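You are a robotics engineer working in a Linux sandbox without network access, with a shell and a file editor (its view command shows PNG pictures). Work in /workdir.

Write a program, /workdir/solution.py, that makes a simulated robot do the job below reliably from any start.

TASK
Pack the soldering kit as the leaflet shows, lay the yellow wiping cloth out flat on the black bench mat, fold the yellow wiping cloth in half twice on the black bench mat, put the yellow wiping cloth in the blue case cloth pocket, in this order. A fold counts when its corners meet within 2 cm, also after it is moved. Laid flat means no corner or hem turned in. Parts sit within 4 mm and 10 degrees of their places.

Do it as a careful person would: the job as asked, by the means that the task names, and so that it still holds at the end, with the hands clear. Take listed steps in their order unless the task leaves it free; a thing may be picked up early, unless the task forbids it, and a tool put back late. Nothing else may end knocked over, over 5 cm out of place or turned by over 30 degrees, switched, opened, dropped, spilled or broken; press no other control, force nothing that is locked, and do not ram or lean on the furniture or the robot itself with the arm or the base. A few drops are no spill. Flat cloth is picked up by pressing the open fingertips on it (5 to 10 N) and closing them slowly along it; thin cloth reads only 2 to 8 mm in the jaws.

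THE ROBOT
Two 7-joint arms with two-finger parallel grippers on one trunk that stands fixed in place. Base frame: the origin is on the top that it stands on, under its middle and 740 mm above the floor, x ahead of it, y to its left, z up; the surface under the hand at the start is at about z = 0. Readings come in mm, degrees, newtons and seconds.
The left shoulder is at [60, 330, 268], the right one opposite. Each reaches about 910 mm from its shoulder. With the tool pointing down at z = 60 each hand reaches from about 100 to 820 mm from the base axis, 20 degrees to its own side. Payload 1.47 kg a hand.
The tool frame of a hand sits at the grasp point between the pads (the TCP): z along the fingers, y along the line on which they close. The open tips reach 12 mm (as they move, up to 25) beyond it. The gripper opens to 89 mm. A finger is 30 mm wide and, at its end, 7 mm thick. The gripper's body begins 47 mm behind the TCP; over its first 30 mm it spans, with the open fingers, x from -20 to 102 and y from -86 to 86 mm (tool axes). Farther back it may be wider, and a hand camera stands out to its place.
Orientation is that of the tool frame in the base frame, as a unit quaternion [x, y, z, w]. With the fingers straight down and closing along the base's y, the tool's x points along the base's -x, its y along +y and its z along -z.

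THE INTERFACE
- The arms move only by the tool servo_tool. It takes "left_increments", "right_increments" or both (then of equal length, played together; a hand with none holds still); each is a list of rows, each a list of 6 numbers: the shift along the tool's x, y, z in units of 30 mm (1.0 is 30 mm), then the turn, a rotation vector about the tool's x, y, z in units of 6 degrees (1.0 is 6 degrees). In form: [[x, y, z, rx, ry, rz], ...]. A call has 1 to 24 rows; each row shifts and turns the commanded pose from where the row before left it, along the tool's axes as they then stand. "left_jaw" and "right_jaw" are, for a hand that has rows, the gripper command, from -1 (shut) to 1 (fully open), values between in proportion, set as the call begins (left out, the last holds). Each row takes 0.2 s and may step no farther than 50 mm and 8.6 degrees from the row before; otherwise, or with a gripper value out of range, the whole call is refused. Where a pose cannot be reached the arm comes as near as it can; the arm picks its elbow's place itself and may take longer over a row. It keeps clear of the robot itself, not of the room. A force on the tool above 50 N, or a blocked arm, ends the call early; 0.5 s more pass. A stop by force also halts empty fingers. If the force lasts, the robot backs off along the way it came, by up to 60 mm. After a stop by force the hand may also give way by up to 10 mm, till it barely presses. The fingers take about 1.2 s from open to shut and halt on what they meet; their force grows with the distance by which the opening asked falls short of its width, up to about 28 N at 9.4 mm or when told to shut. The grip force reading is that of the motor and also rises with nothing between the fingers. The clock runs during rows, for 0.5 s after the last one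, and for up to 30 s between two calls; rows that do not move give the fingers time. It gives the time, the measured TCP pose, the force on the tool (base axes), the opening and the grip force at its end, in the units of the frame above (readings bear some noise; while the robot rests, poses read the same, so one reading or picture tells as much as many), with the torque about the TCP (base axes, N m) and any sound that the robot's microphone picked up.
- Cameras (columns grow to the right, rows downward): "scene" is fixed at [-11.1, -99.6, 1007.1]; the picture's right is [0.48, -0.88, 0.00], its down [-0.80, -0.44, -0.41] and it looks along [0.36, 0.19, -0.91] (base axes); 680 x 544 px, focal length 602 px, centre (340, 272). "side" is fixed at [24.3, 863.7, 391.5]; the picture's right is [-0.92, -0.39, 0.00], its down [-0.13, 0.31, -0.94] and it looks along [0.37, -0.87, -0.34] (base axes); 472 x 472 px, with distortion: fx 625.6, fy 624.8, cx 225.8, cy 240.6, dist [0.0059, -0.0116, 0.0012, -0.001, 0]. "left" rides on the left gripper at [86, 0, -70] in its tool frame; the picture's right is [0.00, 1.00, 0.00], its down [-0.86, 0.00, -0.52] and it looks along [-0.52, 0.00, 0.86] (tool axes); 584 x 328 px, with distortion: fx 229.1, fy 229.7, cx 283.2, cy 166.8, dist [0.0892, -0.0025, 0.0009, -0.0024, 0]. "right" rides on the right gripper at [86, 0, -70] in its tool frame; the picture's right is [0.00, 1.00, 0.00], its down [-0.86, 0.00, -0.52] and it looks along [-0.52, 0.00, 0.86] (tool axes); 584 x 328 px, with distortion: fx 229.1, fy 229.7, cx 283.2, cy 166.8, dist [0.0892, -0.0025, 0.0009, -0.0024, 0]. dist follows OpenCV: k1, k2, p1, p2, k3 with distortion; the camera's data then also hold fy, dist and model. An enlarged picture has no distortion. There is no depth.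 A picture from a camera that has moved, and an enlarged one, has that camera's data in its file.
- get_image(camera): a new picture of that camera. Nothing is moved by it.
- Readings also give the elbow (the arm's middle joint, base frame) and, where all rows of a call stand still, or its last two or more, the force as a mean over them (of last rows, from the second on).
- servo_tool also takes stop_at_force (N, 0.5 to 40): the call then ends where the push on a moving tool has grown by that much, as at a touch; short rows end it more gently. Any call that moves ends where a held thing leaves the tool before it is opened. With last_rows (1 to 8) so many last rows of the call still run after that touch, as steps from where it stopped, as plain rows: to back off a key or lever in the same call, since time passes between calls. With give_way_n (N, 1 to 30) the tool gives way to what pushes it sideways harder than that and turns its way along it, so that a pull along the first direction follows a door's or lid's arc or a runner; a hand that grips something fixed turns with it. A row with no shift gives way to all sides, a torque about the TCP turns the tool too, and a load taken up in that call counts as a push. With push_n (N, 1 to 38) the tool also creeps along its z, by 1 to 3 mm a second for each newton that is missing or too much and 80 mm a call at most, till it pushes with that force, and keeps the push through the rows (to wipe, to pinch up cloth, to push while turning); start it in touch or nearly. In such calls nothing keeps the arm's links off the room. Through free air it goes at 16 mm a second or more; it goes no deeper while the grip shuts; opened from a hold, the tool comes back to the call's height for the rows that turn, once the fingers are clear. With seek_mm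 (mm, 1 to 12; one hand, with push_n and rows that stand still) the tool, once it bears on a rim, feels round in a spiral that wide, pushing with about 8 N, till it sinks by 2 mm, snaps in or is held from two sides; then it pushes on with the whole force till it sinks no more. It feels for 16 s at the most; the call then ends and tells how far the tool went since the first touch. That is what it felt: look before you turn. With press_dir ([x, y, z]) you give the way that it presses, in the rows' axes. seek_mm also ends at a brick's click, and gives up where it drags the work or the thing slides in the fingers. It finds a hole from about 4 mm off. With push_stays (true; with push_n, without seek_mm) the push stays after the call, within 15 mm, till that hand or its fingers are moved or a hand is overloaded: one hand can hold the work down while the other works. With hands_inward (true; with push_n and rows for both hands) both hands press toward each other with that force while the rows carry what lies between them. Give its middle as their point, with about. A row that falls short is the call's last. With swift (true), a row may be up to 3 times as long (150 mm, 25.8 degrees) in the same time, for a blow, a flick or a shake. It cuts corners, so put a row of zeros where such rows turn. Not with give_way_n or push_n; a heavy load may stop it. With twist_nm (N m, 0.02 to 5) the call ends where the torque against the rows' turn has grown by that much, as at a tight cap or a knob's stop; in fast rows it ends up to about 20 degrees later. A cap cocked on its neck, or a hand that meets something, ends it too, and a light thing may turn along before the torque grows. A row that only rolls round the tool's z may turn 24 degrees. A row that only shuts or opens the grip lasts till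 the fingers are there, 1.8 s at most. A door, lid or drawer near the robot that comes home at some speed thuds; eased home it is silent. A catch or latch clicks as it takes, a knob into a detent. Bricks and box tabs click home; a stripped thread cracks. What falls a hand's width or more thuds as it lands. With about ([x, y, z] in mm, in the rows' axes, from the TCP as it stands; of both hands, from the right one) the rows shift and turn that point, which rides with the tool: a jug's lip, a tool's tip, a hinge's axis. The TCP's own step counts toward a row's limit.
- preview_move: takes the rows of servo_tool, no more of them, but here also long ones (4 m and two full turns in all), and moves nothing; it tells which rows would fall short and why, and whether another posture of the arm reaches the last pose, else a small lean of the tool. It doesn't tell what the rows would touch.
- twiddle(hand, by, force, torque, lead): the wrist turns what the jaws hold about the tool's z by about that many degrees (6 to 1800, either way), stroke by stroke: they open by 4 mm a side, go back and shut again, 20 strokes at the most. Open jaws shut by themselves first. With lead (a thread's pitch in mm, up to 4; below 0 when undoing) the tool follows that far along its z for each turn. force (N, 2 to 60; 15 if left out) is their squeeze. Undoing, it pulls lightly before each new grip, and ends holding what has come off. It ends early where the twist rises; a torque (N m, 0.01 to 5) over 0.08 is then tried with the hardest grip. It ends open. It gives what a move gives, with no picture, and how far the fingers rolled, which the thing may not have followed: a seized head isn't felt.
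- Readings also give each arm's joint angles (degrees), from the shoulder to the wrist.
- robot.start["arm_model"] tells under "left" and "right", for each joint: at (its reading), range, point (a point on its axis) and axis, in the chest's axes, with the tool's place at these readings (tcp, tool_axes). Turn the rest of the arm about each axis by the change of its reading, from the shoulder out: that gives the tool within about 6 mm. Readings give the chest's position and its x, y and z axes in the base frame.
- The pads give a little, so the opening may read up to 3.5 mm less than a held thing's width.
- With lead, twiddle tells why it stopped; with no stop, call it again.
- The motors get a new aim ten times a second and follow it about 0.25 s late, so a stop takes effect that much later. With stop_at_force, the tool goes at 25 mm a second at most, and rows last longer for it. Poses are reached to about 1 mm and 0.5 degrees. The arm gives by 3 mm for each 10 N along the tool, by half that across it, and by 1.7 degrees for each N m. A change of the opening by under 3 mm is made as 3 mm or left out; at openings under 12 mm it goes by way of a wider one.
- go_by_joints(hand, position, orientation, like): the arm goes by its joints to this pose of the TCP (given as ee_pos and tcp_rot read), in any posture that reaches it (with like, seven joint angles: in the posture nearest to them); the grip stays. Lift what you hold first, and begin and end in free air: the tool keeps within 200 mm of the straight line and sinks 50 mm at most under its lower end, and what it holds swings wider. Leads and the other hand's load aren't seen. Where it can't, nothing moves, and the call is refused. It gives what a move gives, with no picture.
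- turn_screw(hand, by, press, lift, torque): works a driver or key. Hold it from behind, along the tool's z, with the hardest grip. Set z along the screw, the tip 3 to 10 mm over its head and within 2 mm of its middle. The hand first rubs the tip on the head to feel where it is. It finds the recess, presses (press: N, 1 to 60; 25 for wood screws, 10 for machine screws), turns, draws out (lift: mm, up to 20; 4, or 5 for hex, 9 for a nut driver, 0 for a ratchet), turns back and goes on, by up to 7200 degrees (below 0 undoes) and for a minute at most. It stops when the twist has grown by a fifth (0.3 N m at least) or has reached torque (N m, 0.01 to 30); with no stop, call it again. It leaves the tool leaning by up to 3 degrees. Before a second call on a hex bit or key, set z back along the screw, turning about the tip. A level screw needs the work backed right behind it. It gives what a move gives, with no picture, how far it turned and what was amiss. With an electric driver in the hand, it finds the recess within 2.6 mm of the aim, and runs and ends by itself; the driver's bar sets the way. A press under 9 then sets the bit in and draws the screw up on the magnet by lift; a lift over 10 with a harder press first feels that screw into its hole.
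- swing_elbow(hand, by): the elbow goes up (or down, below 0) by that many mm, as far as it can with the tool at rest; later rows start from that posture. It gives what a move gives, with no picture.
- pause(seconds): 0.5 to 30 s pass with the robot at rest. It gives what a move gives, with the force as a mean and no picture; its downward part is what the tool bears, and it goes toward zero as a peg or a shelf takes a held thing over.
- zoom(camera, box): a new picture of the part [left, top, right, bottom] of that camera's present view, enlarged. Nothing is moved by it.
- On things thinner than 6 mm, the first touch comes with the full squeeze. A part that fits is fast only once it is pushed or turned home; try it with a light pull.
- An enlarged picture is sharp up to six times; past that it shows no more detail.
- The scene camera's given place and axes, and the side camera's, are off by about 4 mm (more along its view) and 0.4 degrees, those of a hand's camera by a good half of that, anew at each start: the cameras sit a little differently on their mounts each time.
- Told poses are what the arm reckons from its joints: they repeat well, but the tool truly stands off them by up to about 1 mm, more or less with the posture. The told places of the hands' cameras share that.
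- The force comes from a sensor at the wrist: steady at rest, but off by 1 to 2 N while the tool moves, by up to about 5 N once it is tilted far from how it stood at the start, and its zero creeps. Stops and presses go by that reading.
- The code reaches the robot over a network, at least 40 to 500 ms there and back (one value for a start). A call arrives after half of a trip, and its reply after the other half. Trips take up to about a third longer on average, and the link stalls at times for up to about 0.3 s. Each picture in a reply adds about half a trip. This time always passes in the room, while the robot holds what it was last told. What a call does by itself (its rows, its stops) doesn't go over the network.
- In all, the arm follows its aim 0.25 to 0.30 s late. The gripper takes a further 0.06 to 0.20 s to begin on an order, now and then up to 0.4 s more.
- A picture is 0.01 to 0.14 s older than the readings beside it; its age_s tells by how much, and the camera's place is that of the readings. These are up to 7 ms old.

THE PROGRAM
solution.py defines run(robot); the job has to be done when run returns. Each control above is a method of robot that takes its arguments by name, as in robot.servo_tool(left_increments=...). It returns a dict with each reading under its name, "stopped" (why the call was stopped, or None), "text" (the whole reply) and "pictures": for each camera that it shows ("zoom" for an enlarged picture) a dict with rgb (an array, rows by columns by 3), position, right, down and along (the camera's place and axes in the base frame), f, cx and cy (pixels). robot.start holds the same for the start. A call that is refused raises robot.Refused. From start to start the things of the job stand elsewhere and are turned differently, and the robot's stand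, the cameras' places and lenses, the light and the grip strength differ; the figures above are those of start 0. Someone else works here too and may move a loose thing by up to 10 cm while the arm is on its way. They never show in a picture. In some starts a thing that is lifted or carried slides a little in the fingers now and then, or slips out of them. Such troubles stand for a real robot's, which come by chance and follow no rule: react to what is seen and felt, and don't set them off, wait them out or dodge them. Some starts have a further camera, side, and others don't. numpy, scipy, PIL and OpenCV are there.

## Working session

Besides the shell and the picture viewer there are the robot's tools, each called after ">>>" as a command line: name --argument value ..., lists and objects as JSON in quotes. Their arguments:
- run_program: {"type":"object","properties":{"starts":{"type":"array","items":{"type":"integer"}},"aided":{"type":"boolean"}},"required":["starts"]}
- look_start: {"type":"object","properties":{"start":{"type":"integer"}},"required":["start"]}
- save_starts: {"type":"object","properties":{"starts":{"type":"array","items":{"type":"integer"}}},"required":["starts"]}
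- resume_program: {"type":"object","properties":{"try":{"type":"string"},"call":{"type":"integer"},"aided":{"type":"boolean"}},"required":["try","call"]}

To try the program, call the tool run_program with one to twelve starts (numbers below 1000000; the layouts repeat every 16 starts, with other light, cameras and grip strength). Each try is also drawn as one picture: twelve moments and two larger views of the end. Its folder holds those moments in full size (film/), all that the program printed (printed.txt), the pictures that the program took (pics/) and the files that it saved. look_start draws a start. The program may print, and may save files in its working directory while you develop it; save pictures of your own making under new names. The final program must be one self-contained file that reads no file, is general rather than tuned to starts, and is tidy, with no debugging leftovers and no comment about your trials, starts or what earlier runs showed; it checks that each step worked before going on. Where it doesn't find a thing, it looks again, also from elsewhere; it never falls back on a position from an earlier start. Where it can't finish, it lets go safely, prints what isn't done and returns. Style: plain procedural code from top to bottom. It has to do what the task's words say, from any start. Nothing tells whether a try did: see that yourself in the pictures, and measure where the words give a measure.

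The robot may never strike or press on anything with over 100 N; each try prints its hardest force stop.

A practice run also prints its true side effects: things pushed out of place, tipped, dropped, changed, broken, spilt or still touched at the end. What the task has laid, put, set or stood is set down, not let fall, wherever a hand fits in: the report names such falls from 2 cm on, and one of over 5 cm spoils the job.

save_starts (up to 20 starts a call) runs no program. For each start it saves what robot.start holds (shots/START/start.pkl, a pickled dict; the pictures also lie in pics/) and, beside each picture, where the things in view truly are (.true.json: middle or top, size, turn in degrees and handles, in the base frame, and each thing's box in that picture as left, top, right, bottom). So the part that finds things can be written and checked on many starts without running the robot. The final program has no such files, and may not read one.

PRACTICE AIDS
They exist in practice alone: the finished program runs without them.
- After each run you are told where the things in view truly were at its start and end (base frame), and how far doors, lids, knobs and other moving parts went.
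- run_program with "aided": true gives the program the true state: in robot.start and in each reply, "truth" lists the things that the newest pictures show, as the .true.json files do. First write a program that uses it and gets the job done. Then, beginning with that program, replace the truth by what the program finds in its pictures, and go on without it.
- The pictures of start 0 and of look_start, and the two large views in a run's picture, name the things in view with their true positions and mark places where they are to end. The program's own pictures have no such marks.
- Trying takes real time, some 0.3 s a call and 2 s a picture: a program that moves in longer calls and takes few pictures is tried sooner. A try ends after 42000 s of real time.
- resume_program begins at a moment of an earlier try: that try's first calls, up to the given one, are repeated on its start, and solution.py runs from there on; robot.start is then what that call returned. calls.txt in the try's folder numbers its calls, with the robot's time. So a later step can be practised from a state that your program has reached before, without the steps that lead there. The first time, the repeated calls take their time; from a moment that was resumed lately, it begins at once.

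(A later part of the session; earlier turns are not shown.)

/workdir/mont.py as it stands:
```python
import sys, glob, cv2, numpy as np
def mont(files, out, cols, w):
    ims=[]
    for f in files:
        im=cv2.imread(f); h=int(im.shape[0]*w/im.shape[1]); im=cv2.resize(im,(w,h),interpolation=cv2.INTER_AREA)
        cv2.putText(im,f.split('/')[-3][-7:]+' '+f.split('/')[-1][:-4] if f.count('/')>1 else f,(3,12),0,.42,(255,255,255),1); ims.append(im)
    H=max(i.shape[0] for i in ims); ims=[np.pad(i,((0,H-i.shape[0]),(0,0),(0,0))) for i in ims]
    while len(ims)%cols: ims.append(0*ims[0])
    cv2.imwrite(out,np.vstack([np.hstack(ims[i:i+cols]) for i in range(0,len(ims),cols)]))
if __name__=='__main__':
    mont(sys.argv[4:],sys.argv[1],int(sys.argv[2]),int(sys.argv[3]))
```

```bash
cd /workdir; cat src/z_dev.py; cat t60.py
```

```text
import pickle, traceback, time, os
np.set_printoptions(precision=1, suppress=True, linewidth=200)
_T0 = time.time()
_STATE = {}
def log(*a):
    with open('log.txt', 'a') as f:
        print('[%4d %5.1f #%d]' % (time.time() - _T0, _STATE.get('time', 0), _STATE.get('n', 0)), *[round(x, 2) if isinstance(x, float) else x for x in a], file=f)
def start_number():
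    return int(os.getcwd().split('start')[-1].split('_')[0].split('/')[0])
class Spy:
    def __init__(self, robot):
        self.robot, self.start, self.Refused = robot, robot.start, robot.Refused
    def __getattr__(self, name):
        def call(**k):
            t = time.time()
            _STATE['n'] = _STATE.get('n', 0) + 1
            r = getattr(self.robot, name)(**k)
            _STATE['last'] = r
            _STATE['time'] = r.get('time', _STATE.get('time', 0))
            with open('spy.txt', 'a') as f:
                print('#%d %s real %.1f sim %.1f' % (_STATE['n'], name, time.time() - t, _STATE['time']), {a: (len(b) if 'incr' in a else b) for a, b in k.items()},
                      r['text'].replace('\n', ' | ') if name not in ('get_image', 'zoom') else '', file=f)
            if r.get('truth'):
                with open('truth.txt', 'a') as f:
                    print(_STATE['n'], repr([(t['name'], t.get('centre', t.get('top')), t.get('yaw'), t.get('tilt'), t.get('own_corners')) for t in r['truth']]), file=f)
            return r
        return call
_run = run
V = dict(short=-4, dx=1, dy=0, mid=3, reach1=35, reach2=38, jam=6, reach4=44, along4=66, insets=(60, 18), H=62, ease=0, jam4=11, S4=10)
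def run(robot):
    k = start_number() // 16
    V.update(VARIANTS[k % len(VARIANTS)]); log('V', V)
    try: _run(Spy(robot))
    except Exception: log(traceback.format_exc())
VARIANTS = [{}]
def truth_cloth(job, camera=None):
    r = job['robot'].get_image(camera=camera) if camera else _STATE.get('last', {})
    for t in r.get('truth') or []:
        if t['name'] == 'yellow wiping cloth':
            c = np.array(t['own_corners']) - [*job['mat'][:2, 3], 0]
            return 'T %s %s' % (c.round().astype(int).tolist(), t.get('lies_open'))
    return ''
import sys,glob,re
from mont import mont
run=sys.argv[1]; keys=sys.argv[2].split(','); out=[]
import rr
for s in sys.argv[3:]:
    d='runs/%s_start%s'%(run,s)
    L=open(d+'/log.txt').read().split('\n')
    calls=[l for l in open(d+'/spy.txt') if re.match(r'#\d+ (get_image|zoom)',l)]
    nums=[int(l.split()[0][1:]) for l in calls]
    import os
    pics=sorted(glob.glob(d+'/pics/*.png'),key=lambda f:int(os.path.basename(f).split('_')[0]))
    pics=[p for p in pics if not os.path.basename(p).startswith('000')][-len(nums):]
    for k in keys:
        name,idx=(k.split(':')+['-1'])[:2]
        ls=[l for l in L if re.search(r'\] +'+name+r' (T|\[)',l)]
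        try:
            n=int(re.search(r'#(\d+)',ls[int(idx)]).group(1)); out.append(pics[max(i for i,m in enumerate(nums) if m<=n)])
        except Exception: out.append(pics[0])
mont(out,'v/m.png',int(os.environ.get('C',len(keys))),int(os.environ.get('W',330)))
```

```bash
cd /workdir && cat src/a_head.py | sed -n 1,200p; cat src/d_motion.py
```

```text
"""Packs the soldering kit, lays the wiping cloth flat, folds it twice and stows it.

Lengths are in mm and angles in degrees. A thing's pose is a 4 x 4 matrix. A hand's
stance is (x, y, z, yaw, tilt, roll): at zero the fingers point down and the hand camera
is on the robot's side; a positive tilt raises the camera.
"""
import functools
import itertools
import math

import cv2
import numpy as np
from scipy.ndimage import gaussian_filter1d, map_coordinates
from scipy.optimize import least_squares
from scipy.spatial import KDTree
from scipy.spatial.transform import Rotation


# ---------------------------------------------------------------- geometry

def turn(axis, degrees):
    return Rotation.from_euler(axis, degrees, degrees=True).as_matrix()


def frame(place=(0, 0, 0), rotation=np.eye(3)):
    pose = np.eye(4)
    pose[:3, :3], pose[:3, 3] = rotation, place
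    return pose


def apply(pose, points):
    return np.asarray(points, float) @ pose[:3, :3].T + pose[:3, 3]


def nudge(steps):
    """The pose for a small shift and rotation vector, or the poses for rows of them."""
    poses = np.zeros(steps.shape[:-1] + (4, 4)) + np.eye(4)
    poses[..., :3, :3] = Rotation.from_rotvec(steps[..., 3:], degrees=True).as_matrix()
    poses[..., :3, 3] = steps[..., :3]
    return poses


def heading(pose):
    return math.degrees(math.atan2(pose[1, 0], pose[0, 0]))


def unit(vectors):
    return vectors / (np.linalg.norm(vectors, axis=-1, keepdims=True) + 1e-9)


def lattice(*axes):
    return np.stack(np.meshgrid(*axes, indexing='ij'), -1).reshape(-1, len(axes)).astype(float)


def lathe(*rings):
    """Vertices of a round body from its (height, radius) rings."""
    a = np.linspace(0, 2 * np.pi, 32, endpoint=False)
    return np.vstack([np.c_[r * np.cos(a), r * np.sin(a), 0 * a + z] for z, r in rings])


def brick(x, y, z):
    """Vertices of a box that stands on the origin."""
    return lattice([-x / 2, x / 2], [-y / 2, y / 2], [0, z])


def block_around(pose, half, height):
    return apply(pose, brick(2 * half[0], 2 * half[1], height))


# ---------------------------------------------------------------- the things of the job

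# Each part: its coloured convex pieces, its size, its recess in the case and the height
# on it that the fingertips reach down to. They are listed in the leaflet's order.
PARTS = {
    'gel bottle': dict(
        pieces=[('blue', lathe((62, 11), (75, 11), (76, 10))),
                ('white', lathe((0, 15.7), (1, 16.5), (57, 16.5), (62, 11.5)))],
        size=(33, 33, 76), recess=(-30.2, 12.9, 18.2), tips=40),
    'gas can': dict(
        pieces=[('orange', lathe((0, 18.8), (1, 19.7), (84, 19.7), (90, 14))),
                ('black', lathe((90, 12.4), (105, 12.4), (106, 11.4)))],
        size=(40, 40, 106), recess=(-30.2, 73.9, 21.3), tips=55),
    'red brush': dict(
        pieces=[('red', lathe((0, 9.7), (2, 11.2), (69, 11.2), (72, 9))), ('steel', lathe((96, 8.2), (120, 8.2)))],
        size=(22, 22, 120), recess=(-30.2, -38.1, 12.2), tips=40),
    'blue brush': dict(
        pieces=[('blue', lathe((0, 9.7), (2, 11.2), (69, 11.2), (72, 9))), ('steel', lathe((96, 10.4), (120, 10.4)))],
        size=(22, 22, 120), recess=(-30.2, -82, 12.2), tips=40),
    'tape spool': dict(
        pieces=[('white', lathe((22, 20.8), (23.2, 20.8), (24, 20))), ('red', lathe((2, 20.4), (22, 20.4))),
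                ('black', lathe((24, 11.4)))],
        size=(41, 41, 24), recess=(-92.2, -73, 22.1), tips=12),
    'solder reel': dict(
        pieces=[('green', lathe((39, 23.3), (41, 23.3), (42, 22.3))), ('green', lathe((0, 23.2), (3, 23.2)))],
        size=(47, 47, 42), recess=(-92.2, -4.1, 24.7), tips=18),
    'flux tin': dict(
        pieces=[('ochre', lathe((23, 26.2), (30, 26.2), (31, 25.2)))],
        size=(52, 52, 31), recess=(-92.2, 69.8, 27.4), tips=15),
    'olive box': dict(
        pieces=[('tan', brick(31.6, 55.6, 27.8))],
        size=(32, 56, 28), recess=(-149.1, -55, 17.5, 29.5), tips=14),
    'abrasive block': dict(
        pieces=[('brown', brick(31.4, 77.4, 25.7))],
        size=(32, 78, 26), recess=(-149.1, 47.8, 17.5, 40.5), tips=13),
}
BRUSH_HANDLE = 72
CASE_HALF = (180, 110)
CASE_WALL = 4
CASE_RIM = 38
CASE_FLOOR = 4
HIGH_FOAM, LOW_FOAM = 36, 18
HIGH_FOAM_X = (-57.4, -3.4)
MAT_HALF = (167.5, 190)
MAT_TOP = 2

# Each colour's hue and its tolerance.
COLOURS = {'orange': (26, 10), 'red': (2, 13), 'brown': (10, 13), 'tan': (36, 11), 'ochre': (42, 9),
           'yellow': (48, 11), 'green': (140, 28), 'blue': (218, 20)}


def is_round(name):
    return len(PARTS[name]['recess']) == 3


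def is_brush(name):
    return name.endswith('brush')


def is_lying(pose):
    return abs(pose[2, 2]) < .5


def foam_top(name):
    return HIGH_FOAM if PARTS[name]['recess'][0] > HIGH_FOAM_X[0] else LOW_FOAM


def seat(name, case):
    """The pose of a part when it sits in its recess."""
    return case @ frame((*PARTS[name]['recess'][:2], CASE_FLOOR))


def hull_of(name):
    """Vertices of the plain solid that encloses a part."""
    x, y, z = PARTS[name]['size']
    return lathe((0, x / 2), (z, x / 2)) if is_round(name) else brick(x, y, z)


# ---------------------------------------------------------------- moving the hands

HANDS = ('left', 'right')
SIDE = {'left': 1, 'right': -1}
DOWN = np.diag([-1.0, 1, -1])
FULL_OPENING = 89
FINGER_HALF = 15
WRIST = 267
REST_JOINTS = [33, -42, -52, 112, -32, 96, -163]
UP = np.array([0, 0, 1.0, 0, 0, 0])


class Unfinished(Exception):
    """A step can't be done; the text tells what is left."""


def other(hand):
    return 'right' if hand == 'left' else 'left'


def pose_of(stance):
    x, y, z, yaw, tilt, roll = stance
    return frame((x, y, z), turn('ZXY', (yaw, roll, tilt)) @ DOWN)


def stance_of(pose, hand):
    """The stance for a tool pose, with the yaw within the range of that hand's wrist."""
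    (_, xy, _), (_, yy, _), (zx, zy, zz) = pose[:3, :3] @ DOWN
    yaw, tilt, roll = np.degrees(np.arctan2([-xy, -zx, zy], [yy, zz, math.hypot(zx, zz)]))
    yaw = SIDE[hand] * ((SIDE[hand] * yaw + 70) % 360 - 70)
    return np.r_[pose[:3, 3], yaw, tilt, roll]


def tool(job, hand):
    reading = job['reading']
    return frame(reading[hand + '_ee_pos'], Rotation.from_quat(reading[hand + '_tcp_rot']).as_matrix())


def stance(job, hand):
    return stance_of(tool(job, hand), hand)


def opening(job, hand):
    return job['reading'][hand + '_opening']


def tip_reach(width):
    """How far the fingertips reach beyond the TCP at an opening."""
    return math.sqrt(55 ** 2 - (width / 2 - 9) ** 2) - 30


def rows_through(stances):
    poses = [pose_of(each) for each in stances]
    steps = [np.linalg.inv(a) @ b for a, b in zip(poses, poses[1:])]
    return [[*map(float, step[:3, 3] / 30), *map(float, Rotation.from_matrix(step[:3, :3]).as_rotvec(degrees=True) / 6)]
            for step in steps]


def follow(job, paths, **options):
    """Plays each hand's stances, one a row. Returns why it was stopped, or None."""
    rows = {hand: rows_through([stance(job, hand), *path]) for hand, path in paths.items()}
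    for first in range(0, max(map(len, rows.values())), 24):
        calls = {hand + '_increments': each[first:first + 24] for hand, each in rows.items()}
        job['reading'] = job['robot'].servo_tool(**calls, **options)
        if job['reading']['stopped']:
            return job['reading']['stopped']
    return None


def move(job, goals, speed=150, **options):
    """Takes each hand straight to its stance, easing in and out."""
    starts = {hand: stance(job, hand) for hand in goals}
    spans = [np.abs(goals[hand] - starts[hand]) for hand in goals]
    count = math.ceil(max(max(np.linalg.norm(span[:3]) / (speed * .2), span[3:].sum() / 6.5) for span in spans) + .01)
    if 'stop_at_force' in options or count < 3:
        shares = np.arange(1, count + 1) / count
    else:
        pace = np.r_[.3, .7, np.ones(count - 2), .7, .3]
        shares = np.cumsum(pace) / pace.sum()
    return follow(job, {hand: starts[hand] + np.outer(shares, goals[hand] - starts[hand]) for hand in goals}, **options)


def jaws(hands, width):
    """The options of a call that send these hands' fingers to an opening."""
    return {hand + '_jaw': float(np.clip(2 * width / FULL_OPENING - 1, -1, 1)) for hand in hands}


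def hold_still(job, hands, rows, **options):
    job['reading'] = job['robot'].servo_tool(**{hand + '_increments': [[0.0] * 6] * rows for hand in hands}, **options)


def set_jaws(job, hands, width):
    hold_still(job, hands, 1, **jaws(hands, width))


def lift_off(job, hands):
    move(job, {hand: stance(job, hand) + 140 * UP for hand in hands}, 180)


def hindrance(job, hand, stances):
    """None if the arm can follow these stances from where it is, else 'end' or 'way'."""
    path = [stance(job, hand)]
    for goal in stances:
        count = math.ceil(np.abs(goal - path[-1])[3:].sum() / 70 + .01)
        path += list(np.linspace(path[-1], goal, count + 1)[1:])
    try:
        text = job['robot'].preview_move(**{hand + '_increments': rows_through(path)[:24]})['text']
    except job['robot'].Refused:
        return 'way'
    if 'fall short' not in text:
        return None
    log('   cannot', hand, [list(map(int, each)) for each in stances[-2:]], text[:200])
    return 'end' if 'no clear posture' in text else 'way'


def first_in_reach(job, hand, ways, before=(), after=()):
    """The first of these ways that the arm can follow, or None."""
    for way in ways:
        reason = hindrance(job, hand, [*before, *way, *after])
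        if reason != 'way':
            return None if reason else way
    return None


# ---------------------------------------------------------------- keeping clear

def hand_boxes(width):
    """The gripper, its camera and the wrist as (low, high) corners in the tool frame."""
    half, tip = width / 2, tip_reach(width)
    fingers = [[(-FINGER_HALF, half, tip - 25), (FINGER_HALF, half + 9, tip)],
               [(-FINGER_HALF, half, tip - 48), (FINGER_HALF, half + 15, tip - 25)],
               [(-FINGER_HALF, half, -85), (FINGER_HALF, half + 41, tip - 48)]]
    mirrored = [[(low[0], -high[1], low[2]), (high[0], -low[1], high[2])] for low, high in fingers]
    body = [[(-20, -55, -80), (20, 55, -47)], [(-38, -58, -150), (38, 58, -80)], [(-55, -55, -300), (55, 55, -150)],
            [(68, -18, -100), (102, 18, -50)], [(30, -10, -135), (80, 10, -80)]]
    return np.array(fingers + mirrored + body, float)


def box_corners(boxes):
    return np.array([lattice(*box.T) for box in boxes])


def surface(name):
    """Points all over a part, in its own frame."""
    x, y, z = PARTS[name]['size']
    heights = np.linspace(0, z, int(z // 10) + 2)
    if is_round(name):
        return np.vstack([lathe(*[(h, x / 2) for h in heights])[::2], lathe((z, x / 5))[::8]])
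    return lattice(np.linspace(-x / 2, x / 2, 5), np.linspace(-y / 2, y / 2, 10), heights)


def case_surface():
    points = lattice(np.linspace(-CASE_HALF[0], CASE_HALF[0], 37), np.linspace(-CASE_HALF[1], CASE_HALF[1], 23), [0])
    points[:, 2] = case_height(points)
    return points


def case_height(points):
    """The height of the case's foam, walls or pocket floor at places in its own frame."""
    x, y = points[..., 0], points[..., 1]
    pocket = (x > HIGH_FOAM_X[1] + 4) & (x < CASE_HALF[0] - CASE_WALL) & (np.abs(y) < CASE_HALF[1] - CASE_WALL)
    return np.select([pocket, x > HIGH_FOAM_X[0] - 4], [CASE_FLOOR, CASE_RIM], LOW_FOAM + CASE_RIM - HIGH_FOAM)


def leaflet_surface():
    """The space of the leaflet, which leans back from the mat's far edge, in the mat's frame."""
    points = lattice([0], np.arange(-230, 221, 15), np.arange(0, 271, 15))
    points[:, 0] = MAT_HALF[0] + 5 + .48 * points[:, 2]
    return points


def obstacles(job, but=None):
    clouds = [job['cloth']]
    if job['case'] is not None:
        clouds += [apply(job['case'], case_surface()), apply(job['mat'], leaflet_surface())]
    return np.vstack(clouds + [apply(pose, surface(name)) for name, pose in job['parts'].items() if name != but])


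def gap(pose, boxes, points):
    """The least distance of boxes that ride with the tool from the points and the bench."""
    local = (points - pose[:3, 3]) @ pose[:3, :3]
    local = local[(np.abs(local - [0, 0, -100]) < [150, 130, 240]).all(1)]
    outside = np.maximum(np.maximum(boxes[:, :1] - local, local - boxes[:, 1:]), 0)
    middles, halves = boxes.mean(1), np.ptp(boxes, axis=1) / 2
    lowest = (apply(pose, middles)[:, 2] - halves @ np.abs(pose[2, :3])).min() - MAT_TOP
    return min(np.linalg.norm(outside, axis=2).min(initial=50), lowest)


def route(start, goal, boxes, points, via=None):
    """The lowest clear way up, across and down from one stance to another."""
    for height in np.arange(max(start[2], goal[2]), 400, 12):
        corners = [np.r_[each[:2], height, each[3:]] for each in (start, goal)]
        if via is not None:
            corners.insert(1, np.r_[via, height, (start[3:] + goal[3:]) / 2])
        legs = [np.linspace(a, b, int(np.abs(b - a).sum() / 25) + 2) for a, b in zip(corners, corners[1:])]
        if all(gap(pose_of(each), boxes, points) > 12 for each in np.vstack(legs)):
            break
    return corners + [goal]


def stretch(hand, place):
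    """The way from a hand's shoulder to a place, seen from above."""
    return np.asarray(place)[:2] - [60, 330 * SIDE[hand]]


def wrist_way(hand, each):
    return stretch(hand, apply(pose_of(each), [0, 0, -WRIST]))


def round_shoulder(hand, start, goal):
    """A via that keeps the wrist off its own shoulder, or None if the straight way does."""
    shares = np.linspace(0, 1, 11)[:, None]
    ways = np.array([wrist_way(hand, each) for each in start + shares * (goal - start)])
    radii = np.linalg.norm(ways, axis=1)
    if radii.min() > min(215, radii[0] - 8, radii[-1] - 8):
        return None
    return (start[:2] + goal[:2]) / 2 + unit(ways[5]) * max(250 - radii[5], 20)


def routes(hand, start, goal, boxes, points, vias=()):
    """Routes in order of preference: low and short ones first, then ones that bend away from the arm's foot."""
    def cost(way):
        return way[0][2] + .2 * np.linalg.norm(np.diff(np.array(way)[:, :2], axis=0), axis=1).sum()
    ways = [route(start, goal, boxes, points, via) for via in (round_shoulder(hand, start, goal), *vias)]
    ways = [way for way in ways if way is ways[0] or all(round_shoulder(hand, *leg) is None for leg in zip(way, way[1:]))]
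    yield from sorted(ways, key=cost)[:2]
    middle = (start[:2] + goal[:2]) / 2
    for shift in ((70, -30), (130, -90)):
        yield route(start, goal, boxes, points, middle + np.array(shift) * [1, SIDE[hand]])


def arrived(job, goals):
    return all(np.abs(stance(job, hand) - goal).max() < 5 for hand, goal in goals.items())


def settle(job, goals):
    """Makes up for what the arms gave way by, if nothing pushes on them now. Returns whether the hands are there."""
    free = all(np.linalg.norm(job['reading'][hand + '_force']) < 5 for hand in goals)
    if free and not arrived(job, goals) and all(np.abs(stance(job, hand) - goal).max() < 16 for hand, goal in goals.items()):
        move(job, goals)
    return arrived(job, goals)


def go_along(job, hand, stances, speed=200):
    """Returns whether the hand got to each of the stances in turn."""
    for goal in stances:
        if np.abs(goal - stance(job, hand)).max() > 2:
            if move(job, {hand: goal}, speed) or not settle(job, {hand: goal}):
                log('  OFF', job['reading']['stopped'], stance(job, hand), goal)
                return False
    return True


def travel(job, hand, goal):
    """Takes an empty hand to a stance by a clear route. Returns whether it got there."""
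    goal = np.array(goal, float)
    ways = routes(hand, stance(job, hand), goal, hand_boxes(opening(job, hand)), obstacles(job))
    return go_along(job, hand, next(ways))


def parking(hand):
    return np.array([330, 590 * SIDE[hand], 370, 30 * SIDE[hand], 0, 0], float)


def park(job, hands=HANDS):
    """Raises the hands and takes them out to the sides, clear of the work and of the cameras."""
    for hand in hands:
        here = stance(job, hand)
        if here[2] < 250:
            travel(job, hand, np.r_[np.clip(here[0], 300, 400), here[1], 260, here[3], 0, 0])
    goals = {hand: parking(hand) for hand in hands if np.abs(stance(job, hand) - parking(hand)).max() > 10}
    if goals:
        move(job, goals, 220)
    for hand in hands:
        if np.abs(np.subtract(job['reading'][hand + '_joint angles'], REST_JOINTS)).max() > 40:
            rest = pose_of(parking(hand))
            log('  rewinding', hand, job['reading'][hand + '_joint angles'])
            try:
                job['reading'] = job['robot'].go_by_joints(
                    hand=hand, position=rest[:3, 3].tolist(), like=REST_JOINTS,
                    orientation=Rotation.from_matrix(rest[:3, :3]).as_quat().tolist())
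            except job['robot'].Refused as refusal:
                log('  refused', refusal)
                continue
```

```bash
cd /workdir && C=4 W=440 python3 t60.py 051 lifted 2688 2725 2797 2818 2839 2874 2776; n=$(grep ' loads' runs/051_start2725/log.txt | tail -1 | sed 's/.*#\([0-9]*\).*/\1/'); grep "^#$n " runs/051_start2725/spy.txt | cut -c1-1200
```

```text
#369 servo_tool real 21.8 sim 555.4 {'left_increments': 2, 'left_jaw': -1.0} time: 555.4 | left_ee_pos: [375.2, -27.1, 28.5] | left_tcp_rot: [0.995, -0.03, 0.0, 0.096] | left_force: [-1.0, 9.8, 12.1] | left_ft_torque: [0.23, 0.15, -0.1] | left_opening: 10.3 | left_grasp_force: 25.7 | left_joint angles: [25.0, 19.4, 21.1, 134.4, 3.5, 20.0, 37.8] | left_elbow: [182.0, 252.0, 528.0] | right_ee_pos: [329.2, -590.1, 368.3] | right_tcp_rot: [0.259, 0.966, 0.001, 0.0] | right_force: [0.2, 0.5, -0.3] | right_ft_torque: [-0.09, 0.04, -0.02] | right_opening: 42.2 | right_grasp_force: 0.1 | right_joint angles: [51.4, -58.1, -51.4, 109.1, -44.4, 109.1, -150.0] | right_elbow: [-52.0, -536.0, 451.0] | left joints allow a turn about the tool's z of: [260.0, -180.0] | chest position: [-0.2, -0.1, 268.1] | chest axes: [[1.0, 0.0, 0.0002], [0.0, 1.0, 0.0], [-0.0002, 0.0, 1.0]]
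```

View /workdir/v/m.png

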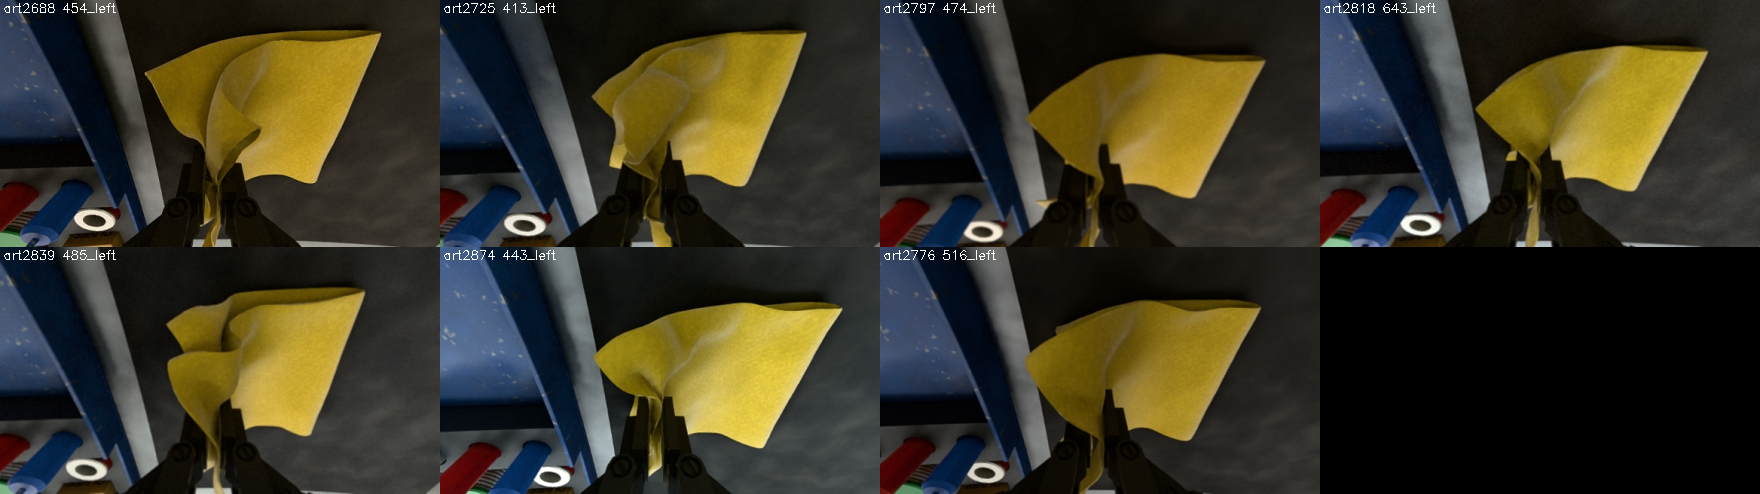

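```bash
cd /workdir && cat > f9.py <<'E'
import sys,re,math,numpy as np
from scipy.spatial.transform import Rotation as R
run=sys.argv[1]; idx=int(sys.argv[2]); hand=sys.argv[3]
def tip(w): return math.sqrt(55**2-(w/2-9)**2)-30
for s in sys.argv[4:]:
    d='runs/%s_start%s/'%(run,s); L=open(d+'log.txt').read().split('\n')
    ls=[i for i,l in enumerate(L) if ' loads' in l]; i=ls[idx]; n=int(re.search(r'#(\d+)',L[i]).group(1)); k=len(L[i].split('loads')[1].split('[')[0].split())
    pre=[l for l in L[:i] if '] cloth' in l][-1]
    print(s,pre.split('cloth')[1][:170])
    S={int(l.split()[0][1:]):l for l in open(d+'spy.txt') if l[0]=='#'}
    out=[]
    for m in range(n-k+1,n+1):
        g=lambda key:eval(re.search(hand+'_'+key+r': ([^|]*)\|',S[m]).group(1))
        p=np.array(g('ee_pos')); M=R.from_quat(g('tcp_rot')).as_matrix(); w=g('opening')
        a=[p+M@[0,y,tip(w)] for y in (-w/2-7,-w/2,w/2,w/2+7)]
        if a[0][2]>a[3][2]: a=a[::-1]
        out.append('%.0f: out y%.0f z%.1f,%.1f in y%.0f z%.1f F%.0f'%(w,a[1][1],a[0][2]-2,a[1][2]-2,a[2][1],a[2][2]-2,g('force')[2]))
    print('   '+'\n   '.join(out[2:]))
E
python3 f9.py 051 -1 left 2688 2725 2818 2839
```

```text
2688  [[-24, 166], [-23, 1], [120, 4], [119, 163]] 0.259 T [[-19, 165, 3], [-26, 165, 6], [-19, 157, 9], [-8, 168, 3]] 0.27
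   52: out y174 z-0.0,0.3 in y122 z3.0 F9
   44: out y166 z-0.0,0.4 in y122 z3.1 F7
   34: out y157 z0.0,0.5 in y123 z3.0 F9
   28: out y151 z0.2,0.8 in y123 z3.4 F7
   19: out y142 z0.3,1.1 in y123 z3.5 F8
   14: out y136 z0.2,1.4 in y122 z3.8 F8
   11: out y132 z0.0,1.5 in y121 z3.9 F11
2725  [[-12, 175], [-13, 2], [125, 9], [121, 166]] 0.251 T [[-19, 169, 7], [-17, 174, 15], [5, 159, 24], [-13, 164, 3]] 0.26
   64: out y24 z0.0,0.3 in y-40 z3.3 F6
   57: out y17 z0.4,0.7 in y-40 z3.4 F6
   48: out y9 z0.2,0.6 in y-39 z3.2 F9
   40: out y1 z0.1,0.6 in y-39 z3.2 F7
   33: out y-6 z0.2,0.8 in y-39 z3.2 F7
   26: out y-13 z0.1,0.7 in y-39 z3.0 F8
   19: out y-20 z0.3,1.1 in y-39 z3.4 F8
   14: out y-25 z-0.2,0.9 in y-38 z3.0 F10
   10: out y-27 z-0.2,1.1 in y-37 z3.1 F12
2818  [[-10, 180], [-22, 5], [121, 6], [126, 172]] 0.259 T [[-15, 171, 7], [-12, 181, 9], [-10, 171, 17], [-12, 168, 3]] 0.26
   44: out y175 z0.3,0.7 in y130 z3.2 F8
   39: out y169 z0.2,0.6 in y130 z3.1 F10
   32: out y162 z-0.0,0.5 in y131 z2.9 F9
   26: out y157 z0.1,0.8 in y131 z3.3 F8
   19: out y149 z0.1,1.0 in y131 z3.4 F8
   13: out y143 z0.1,1.2 in y130 z3.3 F9
   8: out y139 z-0.1,1.4 in y131 z3.1 F10
2839  [[-20, 159], [-21, -8], [121, -1], [115, 169]] 0.263 T [[-22, 156, 6], [-21, 155, 19], [-24, 139, 26], [-4, 159, 3]] 0.26
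   64: out y172 z0.1,0.4 in y109 z3.3 F8
   56: out y166 z-0.1,0.3 in y110 z3.1 F7
   50: out y159 z0.1,0.5 in y110 z3.2 F8
   41: out y150 z0.1,0.6 in y110 z3.1 F8
   33: out y143 z-0.2,0.4 in y110 z2.8 F7
   26: out y135 z-0.1,0.7 in y110 z3.3 F6
   20: out y130 z-0.0,0.9 in y111 z3.4 F8
   13: out y122 z-0.1,1.1 in y110 z3.4 F7
   9: out y118 z-0.1,1.5 in y110 z3.6 F9
```

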